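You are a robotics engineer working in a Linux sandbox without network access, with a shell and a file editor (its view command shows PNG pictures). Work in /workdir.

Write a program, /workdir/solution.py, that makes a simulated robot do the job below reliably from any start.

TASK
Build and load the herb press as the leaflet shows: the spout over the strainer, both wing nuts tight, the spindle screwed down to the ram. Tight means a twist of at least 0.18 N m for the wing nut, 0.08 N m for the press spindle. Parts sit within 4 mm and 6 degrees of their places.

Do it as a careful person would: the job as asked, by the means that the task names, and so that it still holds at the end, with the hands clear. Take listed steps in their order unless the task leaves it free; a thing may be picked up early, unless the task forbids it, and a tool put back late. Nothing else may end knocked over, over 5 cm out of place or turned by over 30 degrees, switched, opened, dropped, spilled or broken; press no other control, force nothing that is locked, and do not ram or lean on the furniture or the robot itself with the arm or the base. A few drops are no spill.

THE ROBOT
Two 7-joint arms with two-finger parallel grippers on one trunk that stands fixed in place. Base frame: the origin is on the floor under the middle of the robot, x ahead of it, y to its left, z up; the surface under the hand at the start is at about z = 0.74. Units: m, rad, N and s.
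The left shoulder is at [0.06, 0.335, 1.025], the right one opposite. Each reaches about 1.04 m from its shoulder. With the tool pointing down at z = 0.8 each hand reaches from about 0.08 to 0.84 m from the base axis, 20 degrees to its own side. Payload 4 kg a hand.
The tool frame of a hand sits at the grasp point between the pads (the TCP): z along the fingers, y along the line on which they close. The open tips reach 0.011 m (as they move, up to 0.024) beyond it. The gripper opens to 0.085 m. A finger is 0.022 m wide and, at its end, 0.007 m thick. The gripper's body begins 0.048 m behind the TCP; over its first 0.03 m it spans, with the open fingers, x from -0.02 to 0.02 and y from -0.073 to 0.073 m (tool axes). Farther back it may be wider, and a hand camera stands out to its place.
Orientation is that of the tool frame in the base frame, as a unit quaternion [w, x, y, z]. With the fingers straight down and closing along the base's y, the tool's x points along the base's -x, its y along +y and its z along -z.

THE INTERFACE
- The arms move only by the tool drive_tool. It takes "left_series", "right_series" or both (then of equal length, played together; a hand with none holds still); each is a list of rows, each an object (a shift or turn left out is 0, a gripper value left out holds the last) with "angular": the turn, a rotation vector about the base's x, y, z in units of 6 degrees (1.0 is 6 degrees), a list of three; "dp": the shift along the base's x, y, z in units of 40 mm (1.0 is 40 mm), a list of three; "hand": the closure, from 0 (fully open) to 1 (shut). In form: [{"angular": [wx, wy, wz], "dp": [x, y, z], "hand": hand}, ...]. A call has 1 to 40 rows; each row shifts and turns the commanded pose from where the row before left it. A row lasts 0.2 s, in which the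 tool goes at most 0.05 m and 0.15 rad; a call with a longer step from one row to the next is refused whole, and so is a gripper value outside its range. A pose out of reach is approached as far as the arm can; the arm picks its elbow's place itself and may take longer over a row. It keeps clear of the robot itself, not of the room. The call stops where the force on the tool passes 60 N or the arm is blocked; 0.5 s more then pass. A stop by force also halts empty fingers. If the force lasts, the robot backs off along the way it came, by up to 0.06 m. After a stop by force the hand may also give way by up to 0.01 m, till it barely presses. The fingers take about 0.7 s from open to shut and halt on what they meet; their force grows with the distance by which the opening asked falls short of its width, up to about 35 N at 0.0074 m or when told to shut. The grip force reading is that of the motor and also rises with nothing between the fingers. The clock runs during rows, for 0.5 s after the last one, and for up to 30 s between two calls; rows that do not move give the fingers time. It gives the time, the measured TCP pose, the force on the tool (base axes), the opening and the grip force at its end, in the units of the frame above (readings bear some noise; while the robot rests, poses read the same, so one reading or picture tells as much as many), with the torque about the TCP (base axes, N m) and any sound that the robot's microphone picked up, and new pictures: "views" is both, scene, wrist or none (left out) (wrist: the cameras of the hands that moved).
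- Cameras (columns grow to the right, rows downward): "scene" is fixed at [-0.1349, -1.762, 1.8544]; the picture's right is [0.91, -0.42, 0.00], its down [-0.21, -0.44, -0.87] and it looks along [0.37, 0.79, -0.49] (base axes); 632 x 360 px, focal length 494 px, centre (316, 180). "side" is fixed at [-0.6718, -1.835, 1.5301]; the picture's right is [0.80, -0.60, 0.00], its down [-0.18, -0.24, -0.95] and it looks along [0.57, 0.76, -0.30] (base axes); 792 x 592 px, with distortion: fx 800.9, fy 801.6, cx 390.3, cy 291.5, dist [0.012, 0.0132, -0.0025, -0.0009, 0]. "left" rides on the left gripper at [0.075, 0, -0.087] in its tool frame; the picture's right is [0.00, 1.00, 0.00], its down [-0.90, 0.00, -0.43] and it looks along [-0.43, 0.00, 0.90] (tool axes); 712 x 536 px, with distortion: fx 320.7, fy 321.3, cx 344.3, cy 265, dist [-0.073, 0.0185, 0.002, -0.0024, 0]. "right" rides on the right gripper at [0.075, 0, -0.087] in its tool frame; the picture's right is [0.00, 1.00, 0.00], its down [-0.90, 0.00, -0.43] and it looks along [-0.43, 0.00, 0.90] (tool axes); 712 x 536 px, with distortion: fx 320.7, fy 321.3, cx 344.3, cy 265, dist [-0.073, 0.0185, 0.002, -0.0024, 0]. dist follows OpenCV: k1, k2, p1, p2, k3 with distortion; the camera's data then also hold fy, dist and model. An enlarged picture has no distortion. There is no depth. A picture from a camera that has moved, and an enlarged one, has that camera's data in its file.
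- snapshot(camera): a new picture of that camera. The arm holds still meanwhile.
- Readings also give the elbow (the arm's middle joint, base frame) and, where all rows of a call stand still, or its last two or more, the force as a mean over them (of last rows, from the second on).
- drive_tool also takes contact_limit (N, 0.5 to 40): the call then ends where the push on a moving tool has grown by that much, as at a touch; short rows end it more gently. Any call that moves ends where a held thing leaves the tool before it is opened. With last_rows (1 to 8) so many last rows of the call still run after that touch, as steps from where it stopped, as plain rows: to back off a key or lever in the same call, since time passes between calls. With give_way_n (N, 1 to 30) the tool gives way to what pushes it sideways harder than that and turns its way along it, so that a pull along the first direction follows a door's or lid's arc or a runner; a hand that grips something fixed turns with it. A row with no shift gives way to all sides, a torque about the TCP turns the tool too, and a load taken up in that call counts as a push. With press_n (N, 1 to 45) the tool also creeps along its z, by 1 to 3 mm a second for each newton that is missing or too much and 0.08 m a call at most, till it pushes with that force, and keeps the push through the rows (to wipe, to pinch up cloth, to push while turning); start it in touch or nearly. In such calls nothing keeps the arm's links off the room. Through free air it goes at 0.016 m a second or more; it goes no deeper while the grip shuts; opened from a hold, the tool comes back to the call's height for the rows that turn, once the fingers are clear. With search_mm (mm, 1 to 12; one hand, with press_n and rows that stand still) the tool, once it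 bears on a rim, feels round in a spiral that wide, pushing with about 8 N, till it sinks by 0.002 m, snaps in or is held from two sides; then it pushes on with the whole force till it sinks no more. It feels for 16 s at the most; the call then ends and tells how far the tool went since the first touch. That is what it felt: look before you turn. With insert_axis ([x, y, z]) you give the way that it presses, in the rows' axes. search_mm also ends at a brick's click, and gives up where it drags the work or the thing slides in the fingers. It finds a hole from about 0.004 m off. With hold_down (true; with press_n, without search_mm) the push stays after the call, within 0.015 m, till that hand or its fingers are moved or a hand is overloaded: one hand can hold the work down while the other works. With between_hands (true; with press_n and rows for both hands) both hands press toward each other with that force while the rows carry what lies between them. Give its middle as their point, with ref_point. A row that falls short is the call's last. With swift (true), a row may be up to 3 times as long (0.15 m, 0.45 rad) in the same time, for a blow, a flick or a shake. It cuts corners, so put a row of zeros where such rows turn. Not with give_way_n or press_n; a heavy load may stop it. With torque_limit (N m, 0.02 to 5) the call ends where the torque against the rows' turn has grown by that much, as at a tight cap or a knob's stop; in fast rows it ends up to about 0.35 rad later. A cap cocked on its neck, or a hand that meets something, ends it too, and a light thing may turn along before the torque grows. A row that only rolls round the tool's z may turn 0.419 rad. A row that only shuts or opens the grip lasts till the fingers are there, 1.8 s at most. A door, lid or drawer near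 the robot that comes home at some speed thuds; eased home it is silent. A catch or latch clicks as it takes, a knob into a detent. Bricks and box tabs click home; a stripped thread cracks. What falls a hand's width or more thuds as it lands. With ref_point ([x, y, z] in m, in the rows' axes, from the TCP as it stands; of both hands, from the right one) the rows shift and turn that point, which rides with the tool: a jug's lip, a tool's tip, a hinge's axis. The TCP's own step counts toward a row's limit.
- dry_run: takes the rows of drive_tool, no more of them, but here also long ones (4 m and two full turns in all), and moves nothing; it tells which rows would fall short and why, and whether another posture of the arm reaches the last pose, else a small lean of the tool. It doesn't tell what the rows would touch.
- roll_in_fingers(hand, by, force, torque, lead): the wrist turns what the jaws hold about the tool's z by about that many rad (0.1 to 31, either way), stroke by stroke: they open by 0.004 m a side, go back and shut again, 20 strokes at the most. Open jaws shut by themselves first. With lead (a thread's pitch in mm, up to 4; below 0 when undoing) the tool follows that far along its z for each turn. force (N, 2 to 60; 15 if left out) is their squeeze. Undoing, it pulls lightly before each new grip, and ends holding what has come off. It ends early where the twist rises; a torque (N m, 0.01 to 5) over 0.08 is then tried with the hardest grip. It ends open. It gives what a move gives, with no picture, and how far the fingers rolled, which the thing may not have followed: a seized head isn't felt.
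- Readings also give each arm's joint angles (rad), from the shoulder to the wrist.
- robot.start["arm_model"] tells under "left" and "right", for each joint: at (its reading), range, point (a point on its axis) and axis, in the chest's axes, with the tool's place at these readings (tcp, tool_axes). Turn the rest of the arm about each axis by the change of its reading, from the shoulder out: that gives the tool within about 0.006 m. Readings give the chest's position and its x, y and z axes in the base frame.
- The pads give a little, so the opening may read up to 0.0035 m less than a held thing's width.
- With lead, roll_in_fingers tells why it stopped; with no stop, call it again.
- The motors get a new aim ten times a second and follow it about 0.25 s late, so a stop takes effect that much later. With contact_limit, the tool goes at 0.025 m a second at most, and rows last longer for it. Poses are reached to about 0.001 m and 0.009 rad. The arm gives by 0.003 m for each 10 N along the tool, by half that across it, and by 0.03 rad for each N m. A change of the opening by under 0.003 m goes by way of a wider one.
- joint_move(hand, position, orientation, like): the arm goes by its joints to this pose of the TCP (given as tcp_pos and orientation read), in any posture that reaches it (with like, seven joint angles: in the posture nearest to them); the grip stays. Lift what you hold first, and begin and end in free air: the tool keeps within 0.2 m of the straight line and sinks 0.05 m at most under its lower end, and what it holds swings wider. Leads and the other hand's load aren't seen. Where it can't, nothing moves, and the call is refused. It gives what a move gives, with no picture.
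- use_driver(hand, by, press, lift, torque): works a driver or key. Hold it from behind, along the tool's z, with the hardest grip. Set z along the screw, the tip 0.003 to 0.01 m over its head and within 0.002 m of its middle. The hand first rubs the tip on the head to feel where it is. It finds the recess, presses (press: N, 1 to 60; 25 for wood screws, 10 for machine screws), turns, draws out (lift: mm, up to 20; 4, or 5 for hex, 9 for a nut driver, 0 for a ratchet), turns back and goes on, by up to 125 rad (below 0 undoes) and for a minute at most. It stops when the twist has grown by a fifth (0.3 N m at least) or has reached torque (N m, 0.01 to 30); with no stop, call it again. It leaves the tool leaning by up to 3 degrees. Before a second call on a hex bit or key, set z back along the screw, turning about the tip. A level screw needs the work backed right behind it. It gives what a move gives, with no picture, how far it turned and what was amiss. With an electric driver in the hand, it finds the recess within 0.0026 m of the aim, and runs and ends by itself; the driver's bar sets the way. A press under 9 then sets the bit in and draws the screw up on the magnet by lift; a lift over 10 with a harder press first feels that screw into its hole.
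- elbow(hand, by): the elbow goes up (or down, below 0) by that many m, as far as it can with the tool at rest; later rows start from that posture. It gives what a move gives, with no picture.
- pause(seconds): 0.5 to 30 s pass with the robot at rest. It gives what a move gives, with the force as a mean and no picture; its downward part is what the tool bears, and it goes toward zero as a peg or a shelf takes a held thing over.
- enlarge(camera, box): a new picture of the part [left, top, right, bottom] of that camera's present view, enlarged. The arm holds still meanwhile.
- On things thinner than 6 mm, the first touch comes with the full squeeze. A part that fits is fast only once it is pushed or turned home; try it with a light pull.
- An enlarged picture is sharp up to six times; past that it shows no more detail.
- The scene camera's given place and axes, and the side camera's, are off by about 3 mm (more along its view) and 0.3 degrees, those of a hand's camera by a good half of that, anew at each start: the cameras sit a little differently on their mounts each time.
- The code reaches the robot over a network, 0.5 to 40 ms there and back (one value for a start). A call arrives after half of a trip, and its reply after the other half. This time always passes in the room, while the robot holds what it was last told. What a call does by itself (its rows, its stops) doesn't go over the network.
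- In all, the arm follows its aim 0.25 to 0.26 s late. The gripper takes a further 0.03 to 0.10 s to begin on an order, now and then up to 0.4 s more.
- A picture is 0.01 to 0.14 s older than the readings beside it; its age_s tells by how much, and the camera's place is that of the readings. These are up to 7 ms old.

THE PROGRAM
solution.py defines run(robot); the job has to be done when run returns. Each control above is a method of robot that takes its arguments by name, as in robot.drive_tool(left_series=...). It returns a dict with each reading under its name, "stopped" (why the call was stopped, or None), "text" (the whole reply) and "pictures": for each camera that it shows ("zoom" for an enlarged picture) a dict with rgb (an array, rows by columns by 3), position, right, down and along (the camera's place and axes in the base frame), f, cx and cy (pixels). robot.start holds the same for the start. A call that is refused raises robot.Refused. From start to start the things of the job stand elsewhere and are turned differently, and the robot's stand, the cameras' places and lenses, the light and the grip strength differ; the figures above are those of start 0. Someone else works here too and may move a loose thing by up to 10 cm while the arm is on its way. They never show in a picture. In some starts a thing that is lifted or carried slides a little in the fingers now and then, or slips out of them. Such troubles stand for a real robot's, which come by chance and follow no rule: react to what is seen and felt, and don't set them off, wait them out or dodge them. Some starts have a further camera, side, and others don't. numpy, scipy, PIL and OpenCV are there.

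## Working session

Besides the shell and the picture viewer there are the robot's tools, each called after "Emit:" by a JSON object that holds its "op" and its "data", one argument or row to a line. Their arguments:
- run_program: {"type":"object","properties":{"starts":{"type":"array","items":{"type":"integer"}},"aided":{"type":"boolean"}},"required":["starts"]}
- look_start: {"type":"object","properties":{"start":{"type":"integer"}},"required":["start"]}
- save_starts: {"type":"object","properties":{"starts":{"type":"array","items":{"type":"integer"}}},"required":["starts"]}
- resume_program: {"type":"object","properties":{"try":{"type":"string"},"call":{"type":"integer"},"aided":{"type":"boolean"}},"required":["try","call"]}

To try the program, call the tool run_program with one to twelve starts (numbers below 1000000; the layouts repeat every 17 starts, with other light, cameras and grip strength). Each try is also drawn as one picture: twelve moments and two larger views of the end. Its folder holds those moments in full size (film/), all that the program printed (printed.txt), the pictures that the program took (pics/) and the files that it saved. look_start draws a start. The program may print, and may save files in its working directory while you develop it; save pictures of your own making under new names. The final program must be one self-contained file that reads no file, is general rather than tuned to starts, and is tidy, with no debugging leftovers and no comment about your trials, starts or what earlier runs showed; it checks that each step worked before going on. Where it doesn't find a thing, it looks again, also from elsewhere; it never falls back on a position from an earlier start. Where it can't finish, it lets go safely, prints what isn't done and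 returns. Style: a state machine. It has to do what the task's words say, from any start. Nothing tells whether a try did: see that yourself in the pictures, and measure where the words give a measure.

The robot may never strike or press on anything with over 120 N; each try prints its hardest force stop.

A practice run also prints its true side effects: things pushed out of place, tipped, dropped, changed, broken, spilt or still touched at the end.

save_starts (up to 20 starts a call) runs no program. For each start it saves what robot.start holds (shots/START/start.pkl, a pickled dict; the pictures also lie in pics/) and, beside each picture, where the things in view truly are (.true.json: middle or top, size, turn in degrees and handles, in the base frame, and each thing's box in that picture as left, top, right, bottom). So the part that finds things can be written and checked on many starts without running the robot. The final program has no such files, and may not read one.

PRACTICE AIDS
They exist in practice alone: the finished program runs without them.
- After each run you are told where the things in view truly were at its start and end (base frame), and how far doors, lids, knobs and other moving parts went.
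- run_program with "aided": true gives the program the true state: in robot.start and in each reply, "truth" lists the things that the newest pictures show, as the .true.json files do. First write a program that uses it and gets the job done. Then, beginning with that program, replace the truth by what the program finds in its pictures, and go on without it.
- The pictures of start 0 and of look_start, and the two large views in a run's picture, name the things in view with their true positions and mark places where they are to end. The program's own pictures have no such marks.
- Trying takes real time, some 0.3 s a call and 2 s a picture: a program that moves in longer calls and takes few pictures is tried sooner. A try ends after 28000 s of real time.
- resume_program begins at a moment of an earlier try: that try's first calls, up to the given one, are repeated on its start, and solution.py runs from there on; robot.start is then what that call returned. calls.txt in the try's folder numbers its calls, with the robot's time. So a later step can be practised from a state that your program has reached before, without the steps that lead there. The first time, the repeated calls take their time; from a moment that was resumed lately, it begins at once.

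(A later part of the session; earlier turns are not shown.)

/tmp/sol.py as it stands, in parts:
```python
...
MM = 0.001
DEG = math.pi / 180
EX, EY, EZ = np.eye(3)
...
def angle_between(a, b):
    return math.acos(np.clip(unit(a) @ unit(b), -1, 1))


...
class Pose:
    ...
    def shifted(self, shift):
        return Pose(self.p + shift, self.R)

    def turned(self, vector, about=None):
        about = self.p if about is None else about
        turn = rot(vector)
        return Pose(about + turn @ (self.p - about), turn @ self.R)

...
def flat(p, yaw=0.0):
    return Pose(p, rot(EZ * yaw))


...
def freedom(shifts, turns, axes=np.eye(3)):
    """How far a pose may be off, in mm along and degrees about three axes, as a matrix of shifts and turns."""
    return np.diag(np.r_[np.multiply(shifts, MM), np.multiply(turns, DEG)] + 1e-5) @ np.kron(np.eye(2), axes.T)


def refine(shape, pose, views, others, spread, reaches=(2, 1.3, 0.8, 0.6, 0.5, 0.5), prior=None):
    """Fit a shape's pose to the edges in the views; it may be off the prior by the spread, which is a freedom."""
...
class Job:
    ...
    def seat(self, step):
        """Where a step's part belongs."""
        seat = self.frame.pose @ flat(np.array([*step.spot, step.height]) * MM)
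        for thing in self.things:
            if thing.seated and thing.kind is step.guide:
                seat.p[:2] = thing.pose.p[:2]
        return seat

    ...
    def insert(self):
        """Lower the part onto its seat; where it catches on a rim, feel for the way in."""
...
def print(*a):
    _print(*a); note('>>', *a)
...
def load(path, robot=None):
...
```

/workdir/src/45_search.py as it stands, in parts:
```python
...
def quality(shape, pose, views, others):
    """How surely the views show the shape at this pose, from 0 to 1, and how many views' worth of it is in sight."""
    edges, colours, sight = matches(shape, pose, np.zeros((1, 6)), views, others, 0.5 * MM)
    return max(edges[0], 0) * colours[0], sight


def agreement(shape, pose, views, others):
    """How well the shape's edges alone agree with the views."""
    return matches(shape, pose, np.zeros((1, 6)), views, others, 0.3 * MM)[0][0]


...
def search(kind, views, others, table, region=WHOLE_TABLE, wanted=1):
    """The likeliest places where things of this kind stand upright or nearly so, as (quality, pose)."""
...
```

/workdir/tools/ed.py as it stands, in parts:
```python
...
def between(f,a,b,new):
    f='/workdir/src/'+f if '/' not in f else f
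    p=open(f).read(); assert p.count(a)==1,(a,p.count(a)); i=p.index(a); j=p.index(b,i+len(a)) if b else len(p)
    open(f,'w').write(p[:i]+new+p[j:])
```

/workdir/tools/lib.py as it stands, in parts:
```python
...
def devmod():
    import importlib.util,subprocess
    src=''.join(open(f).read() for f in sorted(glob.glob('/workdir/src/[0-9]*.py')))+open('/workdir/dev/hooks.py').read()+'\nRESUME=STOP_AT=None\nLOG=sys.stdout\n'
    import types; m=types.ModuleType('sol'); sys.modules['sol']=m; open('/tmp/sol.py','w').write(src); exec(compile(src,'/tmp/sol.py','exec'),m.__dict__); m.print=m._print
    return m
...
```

```bash
cd /workdir && cat src/40_view.py dev/hooks.py dev/true_job.py dev/pan_test.py tools/mk.py tools/sheet.py tools/ed.py tools/lib.py
```

```text
# ---------------------------------------------------------------- pictures

def hue_and_level(tones):
    return np.stack([tones[..., 0] - tones[..., 1], tones[..., 2] - tones[..., 1], tones[..., 1]], -1)


def wood_tone(views):
    """The table's colour as one camera renders it."""
    grid = np.stack(np.meshgrid(np.arange(0.4, 0.8, 0.01), np.arange(-0.5, 0.5, 0.01), [TABLE]), -1).reshape(-1, 3)
    pixels = [(view, view.project(grid)) for view in views]
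    tones = hue_and_level(np.vstack([v.lookup(v.tone(1), px)[v.inside(px)] for v, px in pixels]))
    middle = np.array([0.17, -0.3, 5])
    for radius in (0.15, 0.1, 0.06, 0.04, 0.04):
        off = np.linalg.norm(tones[:, :2] - middle[:2], axis=1)
        middle = np.median(tones[off <= max(radius, np.percentile(off, 5))], axis=0)
    return middle


class View:
    """An enlarged picture from a hand's camera."""

    def __init__(self, picture, arm):
        self.arm, self.gap = arm, round(arm.gap, 4)
        self.rgb = picture["rgb"]
        self.f, self.centre = picture["f"], np.array([picture["cx"], picture["cy"]])
        axes = np.array([picture["right"], picture["down"], picture["along"]]).T
        self.nominal = Pose(picture["position"], Rotation.from_matrix(axes).as_matrix())

    @property
    def tool(self):
        return self.nominal @ self.arm.mount.inverse()

    @property
    def camera(self):
        return self.corrected(self.arm.mount_error)

    @lru_cache(64)
    def corrected(self, error):
        return self.nominal @ error

    def project(self, points):
        local = self.camera.local(points)
        return self.f * local[..., :2] / np.maximum(local[..., 2:], 1e-3) + self.centre - 0.5

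    def inside(self, pixels):
        return ((pixels > 2) & (pixels < np.array(self.rgb.shape[1::-1]) - 3)).all(-1)

    def scale(self, point):
        """Pixels per metre at this point."""
        return self.f / max(self.camera.local(point)[2], 0.02)

    def sees(self, points, shape, pose, others):
        """Which points of a shape are in the picture and not behind itself, the hand or other things."""
        shown = self.inside(self.project(points))
        eye = self.camera.p
        solids = [(shape, pose, -0.5 * MM), (gripper_shape(self.gap), self.tool, 1 * MM)]
        for other, place in others:
            way, off = eye - pose(shape.middle), place(other.middle) - pose(shape.middle)
            if np.linalg.norm(off - way * np.clip(off @ way / (way @ way), 0, 1)) < shape.radius + other.radius:
                solids.append((other, place, 0.8 * MM))
        for solid, place, grow in solids:
            shown[shown] = ~solid.blocks(place.local(points[shown]), place.local(eye), grow)
        return shown

    def edges(self, shape, pose, others, most=700):
        """The visible edge points of a shape, and the direction across each in which it is measured."""
        points, tangents = (thin(a, most) for a in shape.outline(pose.local(self.camera.p)))
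        points, tangents = pose(points), tangents @ pose.R.T
        across = np.cross(unit(points - self.camera.p), tangents)
        keep = (np.linalg.norm(across, axis=1) > 0.3) & self.sees(points, shape, pose, others)
        return points[keep], unit(across[keep])

    @staticmethod
    def lookup(image, pixels):
        pixels = pixels.astype(np.float32)
        rows = pixels.reshape(-1, pixels.shape[-2], 2)
        parts = [cv2.remap(image, rows[i:i + 30000], None, cv2.INTER_LINEAR, borderMode=cv2.BORDER_REPLICATE)
                 for i in range(0, len(rows), 30000)]
        return np.concatenate(parts).reshape(pixels.shape[:-1] + image.shape[2:])

    @staticmethod
    def blur_step(sigma):
        return 2 ** (round(2 * math.log2(max(sigma, 0.7))) / 2)

    @lru_cache(48)
    def tone(self, sigma):
        """The logarithm of the picture, blurred."""
        return cv2.GaussianBlur(np.log(self.rgb.astype(np.float32) + 12), (0, 0), sigma)

    @lru_cache(24)
    def grain(self, sigma):
        """The way that edges run at each pixel, as the cosine and sine of twice their angle; weak ones count less."""
        fine = self.blur_step(sigma / 2)
        gx, gy = (cv2.Sobel(self.tone(fine), cv2.CV_32F, dx, 1 - dx) * (2.5 * fine / 8) for dx in (1, 0))
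        xx, yy, xy = (cv2.transform(g, np.ones((1, 3))) for g in (gx * gx, gy * gy, gx * gy))
        energy = xx + yy + 0.15 ** 2
        return cv2.GaussianBlur(cv2.merge([(xx - yy) / energy, 2 * xy / energy]), (0, 0), sigma)

    def likeness(self, colour, tones):
        """How much these tones look like the colour, from 0 to 1."""
        if colour.startswith("not "):
            return 1 - self.likeness(colour[4:], tones)
        mean, spread = COLOURS[colour]
        off = (hue_and_level(tones) - (self.arm.wood + mean).astype(np.float32)) / np.float32(spread)
        return 1 / (1 + (np.einsum("...i,...i", off, off) / 4.5) ** 2)

    @lru_cache(32)
    def colour_image(self, colour):
        return self.likeness(colour, self.tone(1))

    @cached_property
    def unblocked(self):
        """The pixels that the hand's own fingers leave free."""
        mask = np.ones(self.rgb.shape[:2], np.float32)
        for box in gripper_shape(self.gap).boxes:
            corners = self.tool(np.stack(np.meshgrid(*box.T), -1).reshape(-1, 3))
            if self.camera.local(corners)[:, 2].min() > 0.02:
                hull = cv2.convexHull(self.project(corners).astype(np.int32))
                cv2.fillConvexPoly(mask, hull, 0)
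        return mask

    def onto_plane(self, image, corner, cell, size):
        """An image of this view laid out on a level grid."""
        camera = self.camera
        lens = np.array([[self.f, 0, self.centre[0] - 0.5], [0, self.f, self.centre[1] - 0.5], [0, 0, 1]])
        mapping = lens @ camera.R.T @ np.array([EY * cell, EX * cell, corner - camera.p]).T
        return cv2.warpPerspective(image, mapping, size[::-1], flags=cv2.INTER_LINEAR | cv2.WARP_INVERSE_MAP)

    def find_edges(self, points, across, reach):
        """The offset of the best edge within reach of each point, and that edge's contrast."""
        scale = self.scale(points.mean(0))
        sigma = self.blur_step(reach * scale / 8)
        reach = max(reach, 2.5 / scale)
        offsets = np.linspace(-1.2, 1.2, 33) * reach
        step = offsets[1] - offsets[0]
        profile = self.lookup(self.tone(sigma), self.project(points[:, None] + offsets[:, None] * across[:, None]))
        slope = np.linalg.norm(profile[:, 2:] - profile[:, :-2], axis=2) / (2 * step * scale) * 2.5 * sigma
        middle = slope[:, 1:-1]
        peaks = (middle >= slope[:, :-2]) & (middle > slope[:, 2:])
        merit = np.where(peaks, middle * np.exp(-(offsets[2:-2] / reach) ** 2), 0)
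        rows, best = np.arange(len(points)), merit.argmax(1)
        a, b, c = (slope[rows, best + i] for i in range(3))
        shift = np.clip(0.5 * (c - a) / np.maximum(2 * b - a - c, 1e-6), -0.5, 0.5)
        return offsets[2:-2][best] + shift * step, np.where(merit[rows, best] > 0, b, 0)

    def equations(self, points, across, reach):
        """Points, directions, offsets and weights that tie edge points to this picture."""
        if len(points) < 8:
            return points[:0], across[:0], np.zeros(0), np.zeros(0)
        offsets, contrast = self.find_edges(points, across, reach)
        noise = math.hypot(0.25 * MM, 0.7 / self.scale(points.mean(0)))
        spread = max(0.35 * reach, 0.7 * noise)
        weights = contrast ** 2 / (contrast ** 2 + 0.12 ** 2) / (1 + (offsets / spread) ** 2) ** 2
        return points, across, offsets, weights / (noise ** 2 * math.sqrt(len(points)))

    def finger_edges(self):
        outline = finger_outline(self.gap)
        points = self.tool(outline.edge_points)
        across = unit(np.cross(points - self.camera.p, outline.edge_tangents @ self.tool.R.T))
        shown = self.inside(self.project(points))
        return points[shown], across[shown]


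def freedom(shifts, turns, axes=np.eye(3)):
    """How far a pose may be off, in mm along and degrees about three axes, as a matrix of shifts and turns."""
    return np.diag(np.r_[np.multiply(shifts, MM), np.multiply(turns, DEG)] + 1e-5) @ np.kron(np.eye(2), axes.T)


def refine(shape, pose, views, others, spread, reaches=(2, 1.3, 0.8, 0.6, 0.5, 0.5), prior=None):
    """Fit a shape's pose to the edges in the views; it may be off the prior by the spread, which is a freedom."""
    prior = prior or pose
    stiffness = np.linalg.inv(spread.T @ spread)
    for reach in reaches:
        drift = np.r_[prior.p - pose.p, rotvec(prior.R @ pose.R.T)]
        normal, pull = stiffness.copy(), stiffness @ drift
        for view in views:
            points, across, offsets, weights = view.equations(*view.edges(shape, pose, others), reach * MM)
            rows = np.c_[across, np.cross(points - pose.p, across)]
            normal += rows.T @ (rows * weights[:, None])
            pull += rows.T @ (offsets * weights)
        step = np.linalg.solve(normal, pull)
        pose = pose.turned(step[3:]).shifted(step[:3])
    return pose


def calibrate(arm, shape, pose, views, others):
    """Find how an arm's camera sits on its mount, from its fingers and one thing; gives that thing's pose."""
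    spread = np.array([0.1, 0.1, 0.5 * MM, 0.05 * DEG, 0.05 * DEG, 1] + [1.5 * MM] * 3 + [0.2 * DEG] * 3)
    prior = pose
    for reach in (4, 3, 2, 1.5, 1, 0.8, 0.6, 0.6):
        error = arm.mount_error
        drift = np.r_[prior.p - pose.p, rotvec(prior.R @ pose.R.T), -error.p, -rotvec(error.R)]
        normal, pull = np.diag(spread ** -2), drift * spread ** -2
        for view in views:
            camera = view.camera
            for edges, moves in ((view.edges(shape, pose, others), 1), (view.finger_edges(), 0)):
                points, across, offsets, weights = view.equations(*edges, reach * MM)
                rows = np.c_[moves * across, moves * np.cross(points - pose.p, across),
                             -across @ camera.R, -np.cross(points - camera.p, across) @ camera.R]
                normal += rows.T @ (rows * weights[:, None])
                pull += rows.T @ (offsets * weights)
        step = np.linalg.solve(normal, pull)
        pose = pose.turned(step[3:6]).shifted(step[:3])
        arm.mount_error = error @ Pose(step[6:9], rot(step[9:]))
    return pose


# ======== dev hooks
import pickle, time, os, sys, io, traceback
np.set_printoptions(precision=4, suppress=True, linewidth=250)
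LOG = None
T0 = time.time()
CALLS = [0]
TRUTH = [None]
def fmt(a):
    if isinstance(a, (float, np.floating)): return '%.3g' % a
    if isinstance(a, np.ndarray): return '[' + ' '.join(('%.4f' if 0.02 < abs(a).max() < 1.3 and len(a) == 3 and 0.7 < a[2] < 1.3 and a[0] > 0.2 else '%.2f') % v for v in a.ravel()) + ']'
    if isinstance(a, (list, tuple)): return '(' + ' '.join(map(fmt, a)) + ')'
    return str(a)
def note(*a):
    global LOG
    if LOG is None: LOG = open('log.txt', 'w')
    LOG.write(' '.join(map(fmt, a)) + '\n'); LOG.flush()
_print = print
def print(*a):
    _print(*a); note('>>', *a)
def trace(arm, n, options):
    r = arm.reply
    extra = [l for l in r['text'].split('\n') if not l.startswith(('left', 'right', 'chest', 'time_s'))]
    note('      .', CALLS[0], r['time_s'], arm.hand[0], n, options or '', arm.tool.p, 'yaw %.0f' % (arm.tool.yaw / DEG), 'gap %.1f' % (arm.gap * 1000), 'F', arm.force, 'M', arm.moment, 'q', arm.joints, *extra)
def show(name, view, kind, pose, others, **more):
    P(open('v%03d_%s_%s.pkl' % (CALLS[0], name, kind.name.split()[-1]), 'wb')).dump(dict(view=view, kind=kind, pose=pose, others=[([k for k in FIXTURES + PARTS if k.shape is s][0], p) for s, p in others], truth=TRUTH[0], **more))
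    for t in TRUTH[0] or []:
        if t['name'].split()[-1] == kind.name.split()[-1] and np.linalg.norm(np.subtract(t['centre'], pose(kind.shape.middle))) < 0.05:
            note('      true', (np.subtract(t['centre'], pose(kind.shape.middle))) / MM, 'yaw', t['yaw'], 'tilt', t['tilt'], 'foot', t['foot_top_z'][0], {k: v for k, v in t.items() if k not in ('name','centre','size','yaw','tilt','foot_top_z','box')} or '')
    im = (255 * (view.rgb / 255.) ** 0.75).astype(np.uint8)
    p, _ = view.edges(kind.shape, pose, others)
    for q in view.project(p): cv2.circle(im, tuple(int(v * 16) for v in q), 18, (255, 0, 0), -1, cv2.LINE_AA, 4)
    cv2.imwrite('v%03d_%s_%s.jpg' % (CALLS[0], name, kind.name.split()[-1]), im[:, :, ::-1])
class Counting:
    def __init__(s, robot): s.r = robot; s.start = robot.start; s.Refused = robot.Refused
    def __getattr__(s, name):
        f = getattr(s.r, name)
        def call(**k):
            CALLS[0] += 1
            r = f(**k)
            if r.get('truth'): TRUTH[0] = r['truth'] if isinstance(r['truth'], list) else r['truth'].get('things')
            return r
        return call
SAVED = {}
class P(pickle.Pickler):
    def persistent_id(s, o):
        if isinstance(o, Counting): return ('robot',)
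        if isinstance(o, Kind): return ('kind', o.name)
        if isinstance(o, State): return ('state', o.name)
        if isinstance(o, type) and o.__name__ in ('Job', 'Arm', 'Pose', 'View', 'Thing', 'Step', 'Grip'): return ('class', o.__name__)
        if isinstance(o, np.ndarray) and o.nbytes > 100000:
            if id(o) not in SAVED:
                SAVED[id(o)] = (o, os.path.abspath('a%d.npy' % len(SAVED)))
                if o.dtype == np.uint8: SAVED[id(o)] = (o, SAVED[id(o)][1][:-3] + 'png'); cv2.imwrite(SAVED[id(o)][1], o)
                else: SAVED[id(o)] = (o, None)
            return ('array', os.path.basename(SAVED[id(o)][1] or ''), o.shape)
def load(path, robot=None):
    cache = {}
    class U(pickle.Unpickler):
        def persistent_load(s, p):
            if p[0] == 'robot': return robot
            if p[0] == 'kind': return [k for k in FIXTURES + PARTS if k.name == p[1]][0]
            if p[0] == 'state': return State[p[1]]
            if p[0] == 'class': return globals()[p[1]]
            if not p[1]: return np.ones(p[2], np.float32)
            if p[1] not in cache: cache[p[1]] = cv2.imread(os.path.join(os.path.dirname(path), p[1]))
            return cache[p[1]]
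    return U(open(path, 'rb')).load()
def checkpoint(job, state):
    note('##', state.name, job.thing.kind.name if job.thing else '', 'call', CALLS[0], 'real %.0f' % (time.time() - T0), 'cpu %.0f' % time.process_time())
    if state.name not in ('REGRIP', 'SCREW') or job.turned < 5: P(open('c%03d_%s.pkl' % (CALLS[0], state.name), 'wb')).dump((job, state))
    if STOP_AT and STOP_AT(job, state): raise SystemExit
def run(robot):
    robot = Counting(robot)
    try:
        if RESUME:
            job, state = load(RESUME, robot); CALLS[0] = int(os.path.basename(RESUME)[1:].split('_')[0])
            fresh = leaflet_steps()
            for a, b in zip(job.steps, fresh): a.__dict__.update({k: v for k, v in b.__dict__.items() if k != 'thing'})
            for k, v in Job.__new__(Job).__dict__.items(): job.__dict__.setdefault(k, v)
            if 'experiment' in globals(): return experiment(job, state)
            job.run(state)
        else: Job(robot).run()
    except SystemExit: pass
    except Exception: note(traceback.format_exc()); raise

NAMES = {'press frame':FRAME,'press ram':RAM,'press beam':BEAM,'brass collar':COLLAR,'wing nut':NUT,'press spindle':SPINDLE,'stave basket':BASKET,'oil cup':CUP,'brass strainer':STRAINER,'drip pan':PAN,'drain disc':DISC,'herb bag':BAG,'teal parts tray':TEAL_TRAY,'cream parts tray':CREAM_TRAY}
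def tp(t):
    k = NAMES[t['name']]; pose = flat([*t['centre'][:2], t['foot_top_z'][0]], t['yaw'] * DEG)
    return pose.shifted(pose.R[:, 1] * .013) if k is PAN else pose
def true_job(raw):
    robot = Counting(raw); job = Job(robot)
    TRUTH[0] = raw.start['truth'] if isinstance(raw.start['truth'], list) else raw.start['truth']['things']
    job.things = [Thing(NAMES[t['name']], tp(t)) for t in TRUTH[0] if t['name'] in NAMES]
    job.frame = [t for t in job.things if t.kind is FRAME][0]
    views = [a.look() for a in job.arms]
    for a, v in zip(job.arms, views): a.wood = wood_tone([v])
    job.table = np.array([[0.3,-0.6],[1.05,-0.6],[1.05,0.6],[0.3,0.6]])
    return job
def tr(name): return [t for t in TRUTH[0] if t['name'] == name][0]

NAMES = {'press frame':FRAME,'press ram':RAM,'press beam':BEAM,'brass collar':COLLAR,'wing nut':NUT,'press spindle':SPINDLE,'stave basket':BASKET,'oil cup':CUP,'brass strainer':STRAINER,'drip pan':PAN,'drain disc':DISC,'herb bag':BAG,'teal parts tray':TEAL_TRAY,'cream parts tray':CREAM_TRAY}
def tp(t):
    k = NAMES[t['name']]; pose = flat([*t['centre'][:2], t['foot_top_z'][0]], t['yaw'] * DEG)
    return pose.shifted(pose.R[:, 1] * .013) if k is PAN else pose
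def true_job(raw):
    robot = Counting(raw); job = Job(robot)
    TRUTH[0] = raw.start['truth'] if isinstance(raw.start['truth'], list) else raw.start['truth']['things']
    job.things = [Thing(NAMES[t['name']], tp(t)) for t in TRUTH[0] if t['name'] in NAMES]
    job.frame = [t for t in job.things if t.kind is FRAME][0]
    views = [a.look() for a in job.arms]
    for a, v in zip(job.arms, views): a.wood = wood_tone([v])
    job.table = np.array([[0.3,-0.6],[1.05,-0.6],[1.05,0.6],[0.3,0.6]])
    return job
def tr(name): return [t for t in TRUTH[0] if t['name'] == name][0]
def run(raw):
    job = true_job(raw); pan = job.loose(PAN)[0]; job.thing = pan
    arm = job.arms[0] if pan.pose.p[1] > 0 else job.arms[1]; job.use(arm)
    for name, r, tips, lean, gap in (('rim', 50.6, 10.5, 0, 0), ('rim', 50.6, 10.5, 12, 0), ('rim', 50.6, 14, 0, 0), ('rim', 50.6, 10.5, -24, 0), ('peg', 0, 9.3, 0, 0), ('peg', 0, 11.3, 0, 0), ('peg', 0, 9.3, 12, 0), ('peg', 0, 10.3, 12, 3.5)):
        pan.pose = tp(tr('drip pan')); opts = []
        for h in (0, 180):
            turn, sin = rot(-EY * lean * DEG) @ DOWN, math.sin(lean * DEG)
            tp_ = np.array([12 * sin * (r == 0), r * (1 if h == 0 else -1), tips + 11 * abs(sin)]) * MM
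            opts.append(pan.pose @ flat((0, 0, 0), h * DEG) @ Pose(tp_ - fingertip(0.004) * turn[:, 2], turn))
        tool = min(opts, key=arm.strain)
        job.travel(arm, tool.shifted(0.03 * EZ), 0.02); arm.go(tool.shifted(0.02 * EZ), 0.6 * MM)
        arm.drive(arm.rows([tool], 3.5 * MM), contact_limit=4); z0 = arm.tool.p[2]
        arm.set_gap(gap * MM); t0 = tr('drip pan'); ref = arm.tool.local(t0['centre'])
        _print(name, tips, lean, gap, 'z', fmt((z0 - tool.p[2]) / MM), 'rose', fmt((arm.tool.p[2] - z0) / MM), 'gap', fmt(arm.gap / MM), 'F', fmt(arm.force), 'tilt', t0['tilt'], end=' | ')
        st = arm.drive(arm.rows([tool.shifted(0.04 * EZ)]) + STILL * 2); t = tr('drip pan')
        _print('up', st, 'gap', fmt(arm.gap / MM), 'off', fmt((arm.tool.local(t['centre']) - ref) / MM), 'tilt', t['tilt'], 'yaw', t['yaw'] - t0['yaw'], 'F', fmt(arm.force), 'M', fmt(arm.moment))
        if name == 'rim': show('rim', arm.look(np.array(t['centre']), 0.08), PAN, tp(t), [])
        arm.drive(arm.rows([tool], 5 * MM), contact_limit=4); arm.set_gap(0.016); arm.follow([tool.shifted(0.04 * EZ)])
"""mk.py [final] [resume=path] [stop=expr] [exp=file]"""
import sys,glob,re
a=dict(x.split('=',1) if '=' in x else (x,1) for x in sys.argv[1:])
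src=''.join(open(f).read() for f in sorted(glob.glob('/workdir/src/[0-9]*.py')))
if 'final' in a: src=''.join(l for l in src.splitlines(True) if not l.rstrip().endswith('# dev'))
else:
    res=sorted(glob.glob('/workdir/runs/'+a['resume']))[-1] if 'resume' in a else None
    if res: print(res)
    src+=open('/workdir/dev/hooks.py').read()+f"\nRESUME={res!r}\nSTOP_AT={'lambda job,state: '+a['stop'] if 'stop' in a else None}\n"
    if 'exp' in a: src+=open(a['exp']).read()
open('/workdir/solution.py','w').write(src); compile(src,'s','exec'); print(len(src.splitlines()),'lines')
"""sheet.py RUNGLOB FILEGLOB[,FILEGLOB] [cols] [w]"""
import sys,glob,cv2,os,numpy as np
sys.path.insert(0,'/workdir/tools')
from vt import *
fs=[f for d in sorted(glob.glob('/workdir/runs/'+sys.argv[1])) for g in sys.argv[2].split(',') for f in sorted(glob.glob(d+'/'+g))]
n=int(sys.argv[3]) if len(sys.argv)>3 else 4; w=int(sys.argv[4]) if len(sys.argv)>4 else 1600//n
ims=[]
for f in fs[:30]:
    im=cv2.imread(f)[:,:,::-1]; im=cv2.resize(im,(w,w*3//4),interpolation=cv2.INTER_AREA).copy()
    cv2.putText(im,f.split('runs/')[1][:3]+' '+os.path.basename(f)[:-4],(3,14),0,0.45,(255,255,0),1); ims.append(im)
save('sheet',tile(ims,n,(w,w*3//4))); print(len(fs))
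def edit(f,*pairs):
    f='/workdir/src/'+f if '/' not in f else f
    p=open(f).read()
    for a,b in zip(pairs[::2],pairs[1::2]):
        assert p.count(a)==1,(f,a,p.count(a))
        p=p.replace(a,b)
    open(f,'w').write(p)
def between(f,a,b,new):
    f='/workdir/src/'+f if '/' not in f else f
    p=open(f).read(); assert p.count(a)==1,(a,p.count(a)); i=p.index(a); j=p.index(b,i+len(a)) if b else len(p)
    open(f,'w').write(p[:i]+new+p[j:])
import glob,pickle,sys,math,json
sys.path.insert(0,'/workdir/tools')
from vt import *
from truth import truth
def build(upto='99'):
    src=''.join(open(f).read() for f in sorted(glob.glob('/workdir/src/[0-9]*.py')) if f.split('/')[-1][:2]<=upto)
    import os
    if not os.path.exists('/workdir/dev/built.py') or open('/workdir/dev/built.py').read()!=src: open('/workdir/dev/built.py','w').write(src)
    sys.path.insert(0,'/workdir/dev')
    import built
    return built
def overlay(S,view,items,k=1,others=()):
    im=cv2.resize(view.rgb,None,fx=k,fy=k,interpolation=cv2.INTER_CUBIC)
    im=(255*(im/255.)**0.75).astype(np.uint8)
    for shape,pose in items:
        p,_=view.edges(shape,pose,others)
        for q in view.project(p): cv2.circle(im,tuple(int(v*16) for v in ((q+.5)*k-.5)),20,(255,0,0),-1,cv2.LINE_AA,4)
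    return im
class FakeArm:
    def __init__(s,S,hand,gap=0.085):
        s.hand=hand; s.gap=gap; s.mount_error=S.Pose(); s.mount=S.Pose([.0751,0,-.0875],S.rot(np.array([-349.1,-349.05,1542.15])/1000))
def record(S):
    c0=S.Shape.circle
    def circle(self,r,z,x=0,y=0,**k):
        self.__dict__.setdefault('circs',[]).append((r,z,x,y)); return c0(self,r,z,x,y,**k)
    S.Shape.circle=circle
def edge_report(S,shape,poses,views,others=(),reach=1.0,xy=0):
    rows={}
    if not isinstance(poses,list): poses=[poses]*len(views)
    for v,pose in zip(views,poses):
        pts,ac=v.edges(shape,pose,others)
        if len(pts)<8: continue
        off,con=v.find_edges(pts,ac,reach/1000)
        loc=pose.local(pts)*1000; a=ac@pose.R
        for l,aa,o,c in zip(loc,a,off,con):
            key=None
            for r,z,x,y in getattr(shape,'circs',[]):
                if abs(np.hypot(l[0]-x,l[1]-y)-r)<1e-3 and abs(l[2]-z)<1e-3: key=('circle',r,z,x,y); break
            else:
                for r,m in shape.sides:
                    x,y=m[0,:2]*1000
                    if abs(np.hypot(l[0]-x,l[1]-y)-r*1000)<1e-3: key=('side',round(r*1000,2),0,round(x),round(y)); break
            if key: rad=S.unit([l[0]-x,l[1]-y,0])
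            else:
                e=shape.edge_points*1000; j=np.argmin(np.linalg.norm(e-l,axis=1)); t=shape.edge_tangents[j]
                rad=S.unit(np.cross(t,[0,0,1])); rad=rad*np.sign(rad@l); key=('line',*(rad*(rad@l))[:2].round(0).astype(int).tolist(),round(float(l[2]),1) if abs(t[2])<1e-6 else 'slope')
            rows.setdefault(key,[]).append((aa@rad,aa[2],o*1000,c,*(aa[:2]*(key[0]!='line')*xy)))
    for k,r in sorted(rows.items(),key=str):
        r=np.array(r)
        if len(r)<8: continue
        w=r[:,3]**2/(r[:,3]**2+.12**2); x=np.zeros(4); A=r[:,[0,1,4,5]]
        for it in range(8):
            e=r[:,2]-A@x; ww=w/(1+(e/0.3)**2)
            x=np.linalg.solve(A.T@(A*ww[:,None])+0.02*np.eye(4),A.T@(ww*r[:,2]))
        print('   ',*k,'| n',len(r),('dr %.2f dz %.2f'+' dx %.2f dy %.2f'*xy)%tuple(x[:2+2*xy]),'con %.2f'%np.median(r[:,3]),'inl %.2f'%np.mean((abs(e)<.35)&(r[:,3]>.08)))
NAMES={'press frame':'frame','press ram':'ram','press beam':'beam','brass collar':'collar','wing nut':'nut','press spindle':'spindle','stave basket':'basket','oil cup':'cup','brass strainer':'strainer','drip pan':'pan','drain disc':'disc','herb bag':'bag','teal parts tray':'teal','cream parts tray':'cream'}
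def true_pose(S,t):
    k=NAMES[t['name']]
    pose=S.flat([*t['centre'][:2],t['foot_top_z'][0]],t['yaw']*S.DEG)
    if t['tilt']>1 and k in('beam','nut'): pose.p[2]=t['centre'][2]-.0103
    if k=='pan': pose=pose.shifted(pose.R[:,1]*.013)
    return k,pose
def devmod():
    import importlib.util,subprocess
    src=''.join(open(f).read() for f in sorted(glob.glob('/workdir/src/[0-9]*.py')))+open('/workdir/dev/hooks.py').read()+'\nRESUME=STOP_AT=None\nLOG=sys.stdout\n'
    import types; m=types.ModuleType('sol'); sys.modules['sol']=m; open('/tmp/sol.py','w').write(src); exec(compile(src,'/tmp/sol.py','exec'),m.__dict__); m.print=m._print
    return m
def ck(S,pat):
    return S.load(sorted(glob.glob('/workdir/runs/'+pat))[-1])[0]
def vrect(v,o,ur,vr,s=10,grid=2,R=np.eye(3),axes=(0,1)):
    c=v.camera; d=dict(position=c.p,right=c.R[:,0],down=c.R[:,1],along=c.R[:,2],f=v.f,cx=v.centre[0]-.5,cy=v.centre[1]-.5,rgb=v.rgb)
    return rect(d,o,R[:,axes[0]],R[:,axes[1]],ur,vr,s,grid)
def picview(S,run,n,arm):
    d=glob.glob('/workdir/runs/'+run)[-1]
    p=json.load(open(f'{d}/pics/{n:03d}_zoom.json')); p['rgb']=cv2.imread(f'{d}/pics/{n:03d}_zoom.png')[:,:,::-1].copy()
    return S.View(p,arm)
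```

```bash
cd /workdir && ls runs | tail -25 && ls runs/018_start19 | head -30 && cat dev/t23.py && grep -v '^      \.' runs/018_start19/log.txt | grep -A12 '## START_THREAD' | cut -c1-200 | head -70
```

```text
011_start10
011_start3
011_start5
012_start1
012_start11
012_start12
012_start13
012_start15
012_start16
012_start2
012_start4
012_start6
012_start7
012_start8
012_start9
013_start11
014_start11
015_start11
016_start17
016_start18
017_start11
018_start19
018_start20
019_start20
020_start20
a0.png
a1.png
a10.png
a100.png
a101.png
a102.png
a103.png
a104.png
a105.png
a106.png
a107.png
a108.png
a109.png
a110.png
a111.png
a112.png
a113.png
a114.png
a115.png
a116.png
a117.png
a118.png
a119.png
a12.png
a120.png
a121.png
a122.png
a14.png
a16.png
a18.png
import sys; sys.path.insert(0,'/workdir/tools')
from lib import *
S=devmod(); MM=1e-3; from sol import *
fs=sorted(glob.glob('/workdir/runs/'+sys.argv[1]+'/v*load*.pkl'))[::2]
def old(kind,expected,view,others):
    shape=kind.shape; lean, twist = bool(kind.slack[1]), bool(kind.fold)
    return refine(shape, expected, [view], others, freedom((1, 0.5, 0.7), (0.5 * lean, 1 * lean, 2 * twist), view.tool.R))
M={'old':old,'new':S.fit_held}
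cases={'none':(0,0,0),'x1':(1,0,0),'z2':(0,2,0),'z4':(0,4,0),'z7':(0,7,0),'t5':(0,2,5),'t-5':(0,2,-5),'t12':(0,3,12),'x4':(4,0,0)}
res={}
for f in fs:
    d=S.load(f); v=d['view']; k=d['kind']; oth=[(a.shape,q) for a,q in d['others']]; true=d['pose']
    for c,(x,z,t) in cases.items():
        if k is BAG and t: continue
        e=true.turned(v.tool.R[:,1]*t*DEG,v.tool([0,0,.012])).shifted(EZ*z*MM+v.tool.R[:,0]*x*MM)
        for m,fn in M.items():
            p=fn(k,e,v,oth); res.setdefault((k.name,m),{}).setdefault(c,[]).append((np.linalg.norm((p.p-true.p)[:2])/MM,angle_between(p.axis,true.axis)/DEG))
print(' '*18+''.join('%-10s'%c for c in cases))
for (n,m),r in sorted(res.items(),key=lambda e:e[0][::-1]):
    print('%-13s%-4s'%(n,m),''.join('%3.1f/%-6.0f'%tuple(np.max(r[c],0)) if c in r else ' '*10 for c in cases))
## START_THREAD wing nut call 241 real 870 cpu 111
lowered [-0.18 1.03 0.25]
sank 1.3 of 0.994
## REGRIP wing nut call 244 real 904 cpu 111
## SCREW wing nut call 248 real 910 cpu 111
turns 1.31 F [3.20 4.40 -0.10] M 0.03 None
## REGRIP wing nut call 250 real 926 cpu 111
## SCREW wing nut call 254 real 933 cpu 111
turns 1.79 F [0.90 5.80 0.30] M 0.06 None
## REGRIP wing nut call 256 real 945 cpu 111
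## SCREW wing nut call 261 real 952 cpu 111
turns 2.28 F [-0.30 3.10 0.90] M 0.05 None
## REGRIP wing nut call 263 real 965 cpu 111
--
## START_THREAD wing nut call 320 real 1142 cpu 117
lowered [-0.10 0.07 -0.02]
sank 1.2 of 0.986
## REGRIP wing nut call 323 real 1162 cpu 117
## SCREW wing nut call 327 real 1168 cpu 117
turns 1.2 F [-2.90 1.70 -0.80] M 0.02 None
## REGRIP wing nut call 329 real 1179 cpu 117
## SCREW wing nut call 332 real 1184 cpu 117
turns 1.7 F [-4.00 2.70 1.20] M 0.01 None
## REGRIP wing nut call 334 real 1194 cpu 117
## SCREW wing nut call 337 real 1200 cpu 117
turns 2.2 F [-5.00 2.20 0.50] M 0.02 None
## REGRIP wing nut call 339 real 1211 cpu 117
--
## START_THREAD spindle call 391 real 1368 cpu 121
lowered [-0.80 -0.13 0.02]
sank 3.4 of 3.44
## REGRIP spindle call 394 real 1390 cpu 121
## SCREW spindle call 398 real 1397 cpu 121
turns 1.53 F [-1.90 3.00 3.00] M -0.09 None
## REGRIP spindle call 400 real 1413 cpu 121
## SCREW spindle call 404 real 1421 cpu 121
turns 2.29 F [-0.60 2.10 0.40] M 0 None
## REGRIP spindle call 406 real 1436 cpu 121
## SCREW spindle call 410 real 1442 cpu 121
turns 3.05 F [-0.70 0.50 2.40] M -0.02 None
## REGRIP spindle call 412 real 1456 cpu 121
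```

View /workdir/start0/pics/000_side.png

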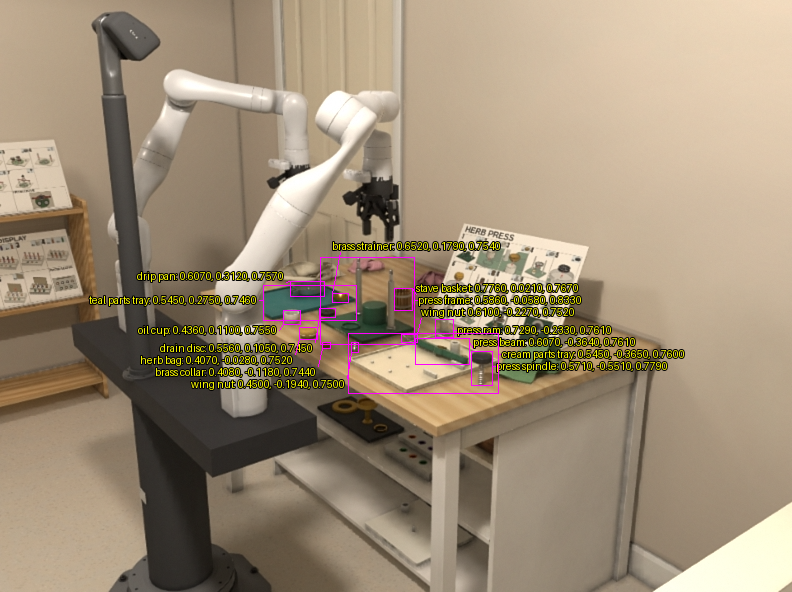

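```bash
cd /workdir && for r in runs/018_start19 runs/018_start20; do grep -v '^      \.' $r/log.txt | grep -E '^(turns|twist|check|sank|lowered|searched|>>)' | awk '/^turns/ && /None/ && $2<4.2 {next} {print}' | cut -c1-150; echo; done; du -sh runs; df -h . | tail -1
```

```text
lowered [-0.86 0.45 0.39]
check 0.609 0.598 [-0.59 0.20 0.30] 0.141 -74.9
>> the oil cup is in place
lowered [0.03 -1.13 0.20]
check 0.499 0.465 [0.09 -1.13 -0.10] 0.276 -75
>> the strainer is in place
>> carry: the left arm was stopped: stopped in row 8 (left hand): the held thing left the tool; the commanded pose is now the measured one
lowered [0.37 -0.21 0.07]
check 0.789 0.503 [0.71 -0.13 0.08] 0.158 0.737
>> the drip pan is in place
lowered [0.02 -0.00 1.02]
check 0.581 0.387 [0.37 -0.45 0.50] 0.0868 105
>> the drain disc is in place
lowered [0.66 -0.88 1.39]
check 0.621 0.666 [0.73 -0.78 0.26] 0 59.8
>> the herb bag is in place
lowered [0.57 0.02 1.47]
check 0.371 0.296 [0.25 -0.37 0.55] 0.362 165
>> the stave basket is in place
lowered [-0.00 -0.58 1.10]
check 0.475 0.368 [0.40 -0.63 0.31] 0.205 165
>> the ram is in place
lowered [1.44 0.07 0.58]
check 0.663 0.335 [1.17 -0.03 0.10] 0.204 180
>> the beam is in place
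>> carry: the right arm was stopped: stopped in row 13 (right hand): the held thing left the tool; the commanded pose is now the measured one
lowered [0.72 0.21 1.42]
check 0.687 0.58 [0.07 0.60 0.22] 0.351 -0.0217
>> the collar is in place
lowered [0.22 0.37 -0.02]
check 0.699 0.619 [0.55 0.47 0.10] 0.181 -165
>> the collar is in place
lowered [-0.18 1.03 0.25]
sank 1.3 of 0.994
turns 4.28 F [2.10 4.00 1.00] M 0.01 None
turns 4.73 F [3.20 7.30 0.10] M 0.08 None
turns 4.94 F [-0.10 0.10 0.30] M -0.09 stopped in row 14 (right hand): the torque grew by the amount asked; the commanded pose is now the measured one
twist 5.07 0.33 [0.70 0.20 0.60]
twist 5.08 0.41 [0.2000 -0.8000 1.3000]
check 0.496 0.392 [-0.00 0.08 -0.06] 0.171 33.9
>> the wing nut is in place
lowered [-0.10 0.07 -0.02]
sank 1.2 of 0.986
turns 4.2 F [1.60 0.20 0.00] M -0.06 None
turns 4.7 F [3.50 -0.10 -0.40] M 0.02 None
turns 4.95 F [0.20 2.10 0.10] M -0.12 stopped in row 17 (left hand): the torque grew by the amount asked; the commanded pose is now the measured one
twist 5.08 0.22 [0.10 -0.40 -0.20]
twist 5.08 0.34 [-0.40 0.20 0.50]
twist 5.09 0.39 [0.70 0.40 -0.30]
check 0.509 0.477 [-0.02 0.06 0.07] 0.0722 -72.9
>> the wing nut is in place
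lowered [-0.80 -0.13 0.02]
sank 3.4 of 3.44
turns 4.57 F [1.10 0.80 2.10] M -0.01 None
turns 4.97 F [-2.00 0.90 1.10] M -0.16 stopped in row 5 (right hand): the torque grew by the amount asked; the commanded pose is now the measured one
twist 5 0.59 [0.20 1.00 1.20]
check 0.573 0.418 [0.48 -0.04 0.63] 0.725 43.4
>> the spindle is in place
>> The press is built and loaded.

lowered [-0.44 0.53 0.39]
check 0.69 0.561 [-0.09 0.39 0.47] 0.0845 59.6
>> the oil cup is in place
lowered [-0.13 -0.14 0.25]
check 0.547 0.488 [-0.17 -0.16 0.13] 0.171 0.227
>> the strainer is in place
>> grasp: the fingers did not close on the drip pan as expected
>> grasp: the fingers did not close on the drip pan as expected
lowered [0.57 1.43 -0.02]
check 0.786 0.567 [1.01 1.33 -0.13] 0.0783 -0.107
>> the drip pan is in place
lowered [0.92 0.07 4.05]
searched [-1.76 -1.72 1.15]
check 0.261 0.233 [-0.33 0.02 0.05] 0.233 135
>> the drain disc is in place
lowered [0.38 -1.85 1.22]
check 0.61 0.591 [0.59 -1.69 0.10] 0 30
>> the herb bag is in place
lowered [3.26 -1.31 11.84]
searched [-1.17 -2.83 0.73]
check 0.216 0.192 [0.19 -0.44 -0.02] 0.397 -180
>> the stave basket is in place
lowered [-2.17 0.49 1.27]
check 0.244 0.205 [-0.56 0.27 0.02] 0.632 180
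>> the ram is in place
lowered [-0.32 -0.42 8.46]
searched [0.97 -0.26 0.06]
check 0.604 0.467 [1.21 0.21 0.25] 0.297 -0.102
>> the beam is in place
lowered [1.36 -0.23 15.53]
searched [0.54 -0.79 -0.07]
check 0.706 0.651 [1.06 -0.73 0.08] 0.308 14.9
>> the collar is in place
lowered [0.66 -0.51 -0.04]
check 0.686 0.618 [1.35 -0.56 0.04] 0.285 15.3
>> the collar is in place
lowered [-0.11 0.44 0.43]
sank 1.8 of 1.04
turns 4.3 F [0.60 2.80 0.80] M 0.04 None
turns 4.75 F [-0.90 0.80 -1.60] M -0.02 None
turns 4.97 F [0.00 -0.10 0.10] M -0.08 stopped in row 15 (right hand): the torque grew by the amount asked; the commanded pose is now the measured one
twist 5.01 0.37 [0.20 0.30 -0.50]
check 0.502 0.422 [-0.08 0.01 0.03] 0.11 82.4
>> the wing nut is in place
lowered [-0.51 0.46 0.67]
sank 2.2 of 0.98
turns 4.28 F [-1.80 -3.30 0.20] M 0.06 None
turns 4.74 F [-3.80 1.60 0.70] M 0.01 None
turns 5.05 F [-1.20 -0.90 -1.20] M -0.04 stopped in row 21 (right hand): the torque grew by the amount asked; the commanded pose is now the measured o
twist 5.18 0.32 [2.10 -2.30 -1.00]
twist 5.18 0.31 [1.20 -3.50 -0.50]
twist 5.18 0.48 [-0.10 -0.40 -0.30]
check 0.54 0.499 [0.06 -0.00 0.13] 0.201 -2.54
>> the wing nut is in place
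lowered [-0.94 0.54 -0.19]
sank 3.2 of 3.39
turns 4.56 F [-3.00 0.10 -0.30] M -0.04 None
turns 4.98 F [-1.60 0.20 0.00] M -0.15 stopped in row 6 (right hand): the torque grew by the amount asked; the commanded pose is now the measured one
twist 5.01 0.15 [0.10 1.20 -0.20]
twist 5.01 0.6 [0.70 -1.60 0.50]
check 0.598 0.404 [0.07 -0.01 0.42] 0.197 29.8
>> the spindle is in place
>> The press is built and loaded.

953M	runs
/dev/vda        252G  2.7G   79G   4% /
```

```bash
cd /workdir && cat > /tmp/e.py <<'EOF'
import sys; sys.path.insert(0,'/workdir/tools')
from ed import *
between('45_search.py','def fit_held(','def search(','''def best_fit(shape, starts, view, others, spread):
    """The best of the fits from several starts, as (agreement, pose). Each start comes with a handicap."""
    def trial(start, handicap):
        pose = refine(shape, start, [view], others, spread, (2, 1.3, 0.8, 0.5))
        return agreement(shape, pose, [view], others) - handicap - 15 * np.linalg.norm(pose.p - start.p), pose

    return max((trial(*entry) for entry in starts), key=lambda entry: entry[0])


def fit_held(kind, expected, view, others):
    """Fit a thing that is between the fingers. It may have slid in them, and swung about the line between them."""
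    tool, lean, twist = view.tool, bool(kind.slack[1]), bool(kind.fold)
    level = flat(tool.p, tool.yaw).R
    moves = [(0, slide, tip) for slide in (0, 2, 4, 7) for tip in ((0, -5, 5, -11, 11) if lean else (0,))]
    moves += [(aside, slide, 0) for aside in (-3, 3, -6, 6) for slide in (0, 3)]
    starts = [(expected.turned(level[:, 1] * tip * DEG, tool(12 * MM * EZ)).shifted(level @ [aside, 0, -slide] * MM),
               0.02 * abs(aside) + 0.003 * slide + 0.005 * abs(tip)) for aside, slide, tip in moves]
    return best_fit(kind.shape, starts, view, others, freedom((0.6, 0.5, 1.2), (0.5 * lean, 1.2 * lean, 2 * twist), level))


def fit_seated(kind, seat, view, others, turns=(0,)):
    """Fit a thing that should be on its seat, turned by about one of these angles."""
    lean, twist = 1.5 * bool(kind.slack[1]), 4 * bool(kind.fold)
    shifts = [EX * 0] + [flat((0, 0, 0), heading * DEG)(EX * 2.2 * MM) for heading in range(0, 360, 60)]
    starts = [(seat.turned(EZ * turn * DEG).shifted(shift), 0) for shift in shifts for turn in turns]
    return best_fit(kind.shape, starts, view, others, freedom((1.2, 1.2, 1), (lean, lean, twist)))


''')
EOF
python /tmp/e.py && cat > dev/t25.py <<'EOF'
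import sys; sys.path.insert(0,'/workdir/tools')
from lib import *
S=devmod(); MM=1e-3; from sol import *
import time
for f in sorted(glob.glob('/workdir/runs/'+sys.argv[1]+'/v*check*.pkl')):
    d=S.load(f); v=d['view']; k=d['kind']; oth=[(a.shape,q) for a,q in d['others']]; old=d['pose']; seat=d['expected']
    t0=time.time(); m,p=S.fit_seated(k,seat,v,oth); dt=time.time()-t0
    tt=[t for t in d['truth'] or [] if t['name'].split()[-1]==k.name.split()[-1] and np.linalg.norm(np.subtract(t['centre'],old(k.shape.middle)))<.03]
    e=lambda q:(np.subtract(tt[0]['centre'],q(k.shape.middle))/MM).round(1)[:2] if tt else None
    # what a wrong place would score
    wrong=[S.fit_seated(k,seat.shifted(np.array(s)*MM),v,oth)[0] for s in ((0,0,7),(9,0,0),(0,9,0))]
    print(f.split('runs/')[1][:11],'%-13s'%k.name,'old %.2f'%S.agreement(k.shape,old,[v],oth),e(old),'new %.2f'%S.agreement(k.shape,p,[v],oth),'q %.2f'%S.quality(k.shape,p,[v],oth)[0],e(p),'off',((p.p-seat.p)/MM).round(1),'tilt %.1f'%(angle_between(p.axis,EZ)/DEG),'%.1fs'%dt,np.round(wrong,2))
EOF
python dev/t25.py '01[78]*' 2>&1 | cut -c1-170
```

```text
018_start19 oil cup       old 0.61 [-0.7  0.6] new 0.61 q 0.60 [-0.7  0.6] off [-0.6  0.2  0.3] tilt 0.2 0.4s [0.44 0.12 0.12]
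018_start19 strainer      old 0.50 [0.2 0.7] new 0.50 q 0.47 [0.2 0.5] off [ 0.1 -0.9 -0.3] tilt 0.5 0.4s [0.19 0.13 0.07]
018_start19 drip pan      old 0.79 [-0.7 -0.9] new 0.79 q 0.50 [-0.7 -0.9] off [ 0.7 -0.1  0.1] tilt 0.1 0.3s [0.34 0.19 0.23]
018_start19 drain disc    old 0.58 [-0.5 -0.1] new 0.57 q 0.39 [-0.4 -0.1] off [ 0.3 -0.4  0.5] tilt 0.1 0.4s [0.24 0.05 0.08]
018_start19 herb bag      old 0.62 [-0.7 -1. ] new 0.64 q 0.67 [-0.9 -0.7] off [ 0.9 -1.1  0.3] tilt 0.0 0.3s [0.43 0.25 0.12]
018_start19 stave basket  old 0.37 [0.2 0.3] new 0.35 q 0.28 [0.3 0.2] off [ 0.2 -0.3  0.4] tilt 0.2 0.3s [0.27 0.15 0.14]
018_start19 ram           old 0.47 [-0.4  0.2] new 0.45 q 0.35 [-0.2 -0.1] off [ 0.2 -0.4  0.4] tilt 0.3 0.3s [0.35 0.08 0.06]
018_start19 beam          old 0.66 [0.1 0.7] new 0.68 q 0.34 [0.3 0.6] off [ 0.9  0.  -0.1] tilt 0.3 0.6s [0.32 0.14 0.1 ]
018_start19 collar        old 0.69 [-0.7  0.3] new 0.68 q 0.58 [-0.7  0.3] off [0.1 0.6 0.3] tilt 0.3 0.3s [0.4  0.14 0.12]
018_start19 collar        old 0.72 [ 0.7 -0.3] new 0.72 q 0.65 [ 0.8 -0.3] off [0.5 0.5 0.2] tilt 0.1 0.4s [0.51 0.12 0.08]
018_start19 wing nut      old 0.50 [0.8 0.3] new 0.50 q 0.39 [0.8 0.3] off [-0.   0.1 -0.1] tilt 0.2 0.3s [ 0.33  0.08 -0.02]
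018_start19 wing nut      old 0.51 [-0.  -0.4] new 0.51 q 0.48 [-0.  -0.4] off [-0.   0.   0.1] tilt 0.1 0.4s [ 0.34  0.01 -0.03]
018_start19 spindle       old 0.57 [0.2 0.6] new 0.42 q 0.35 [0.6 0.5] off [0.2 0.  0.2] tilt 0.6 0.5s [0.16 0.05 0.03]
018_start20 oil cup       old 0.69 [-0.9  0.5] new 0.69 q 0.56 [-0.9  0.6] off [-0.1  0.4  0.5] tilt 0.1 0.4s [0.38 0.31 0.12]
018_start20 strainer      old 0.55 [-0.8  0.5] new 0.55 q 0.49 [-0.8  0.5] off [-0.2 -0.1  0.1] tilt 0.2 0.4s [0.35 0.16 0.11]
018_start20 drip pan      old 0.79 [-1.5  0.4] new 0.79 q 0.57 [-1.5  0.3] off [ 1.   1.4 -0.2] tilt 0.2 0.4s [0.41 0.24 0.24]
018_start20 drain disc    old 0.26 [-2.2 -2.6] new 0.58 q 0.34 [-0.8 -0.7] off [-1.7 -1.9  0.6] tilt 0.1 0.4s [0.31 0.06 0.08]
018_start20 herb bag      old 0.61 [-1.8  0.7] new 0.61 q 0.59 [-1.9  0.8] off [ 0.7 -1.8  0.3] tilt 0.0 0.3s [0.34 0.11 0.13]
018_start20 stave basket  old 0.22 [-0.8 -2.9] new 0.27 q 0.24 [ 0.4 -1.3] off [-1.  -2.3 -0.2] tilt 0.5 0.4s [0.27 0.12 0.11]
018_start20 ram           old 0.24 [-1.3 -0. ] new 0.54 q 0.40 [0.  0.3] off [-2.  -0.1  0.3] tilt 0.2 0.3s [0.32 0.14 0.11]
018_start20 beam          old 0.64 [-0.5  0.7] new 0.63 q 0.48 [-0.8  0.7] off [1.6 0.2 0.3] tilt 0.4 0.4s [0.31 0.06 0.26]
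018_start20 collar        old 0.71 [-0.5  0.5] new 0.72 q 0.65 [-0.6  0.7] off [ 1.2 -0.9  0.4] tilt 0.1 0.3s [0.28 0.13 0.1 ]
018_start20 collar        old 0.69 [-0.9  0.7] new 0.69 q 0.63 [-1.   0.9] off [ 1.5 -0.8  0.4] tilt 0.2 0.3s [0.22 0.14 0.05]
018_start20 wing nut      old 0.50 [0.3 0.1] new 0.50 q 0.42 [0.3 0.1] off [-0.1  0.   0. ] tilt 0.2 0.3s [ 0.38  0.12 -0.03]
018_start20 wing nut      old 0.54 [-0.4  0.4] new 0.54 q 0.50 [-0.4  0.4] off [ 0.1 -0.   0.1] tilt 0.2 0.3s [ 0.43 -0.03  0.09]
018_start20 spindle       old 0.60 [-1.1  0.5] new 0.60 q 0.40 [-1.1  0.5] off [0.  0.  0.5] tilt 0.2 0.3s [0.23 0.01 0.04]
```

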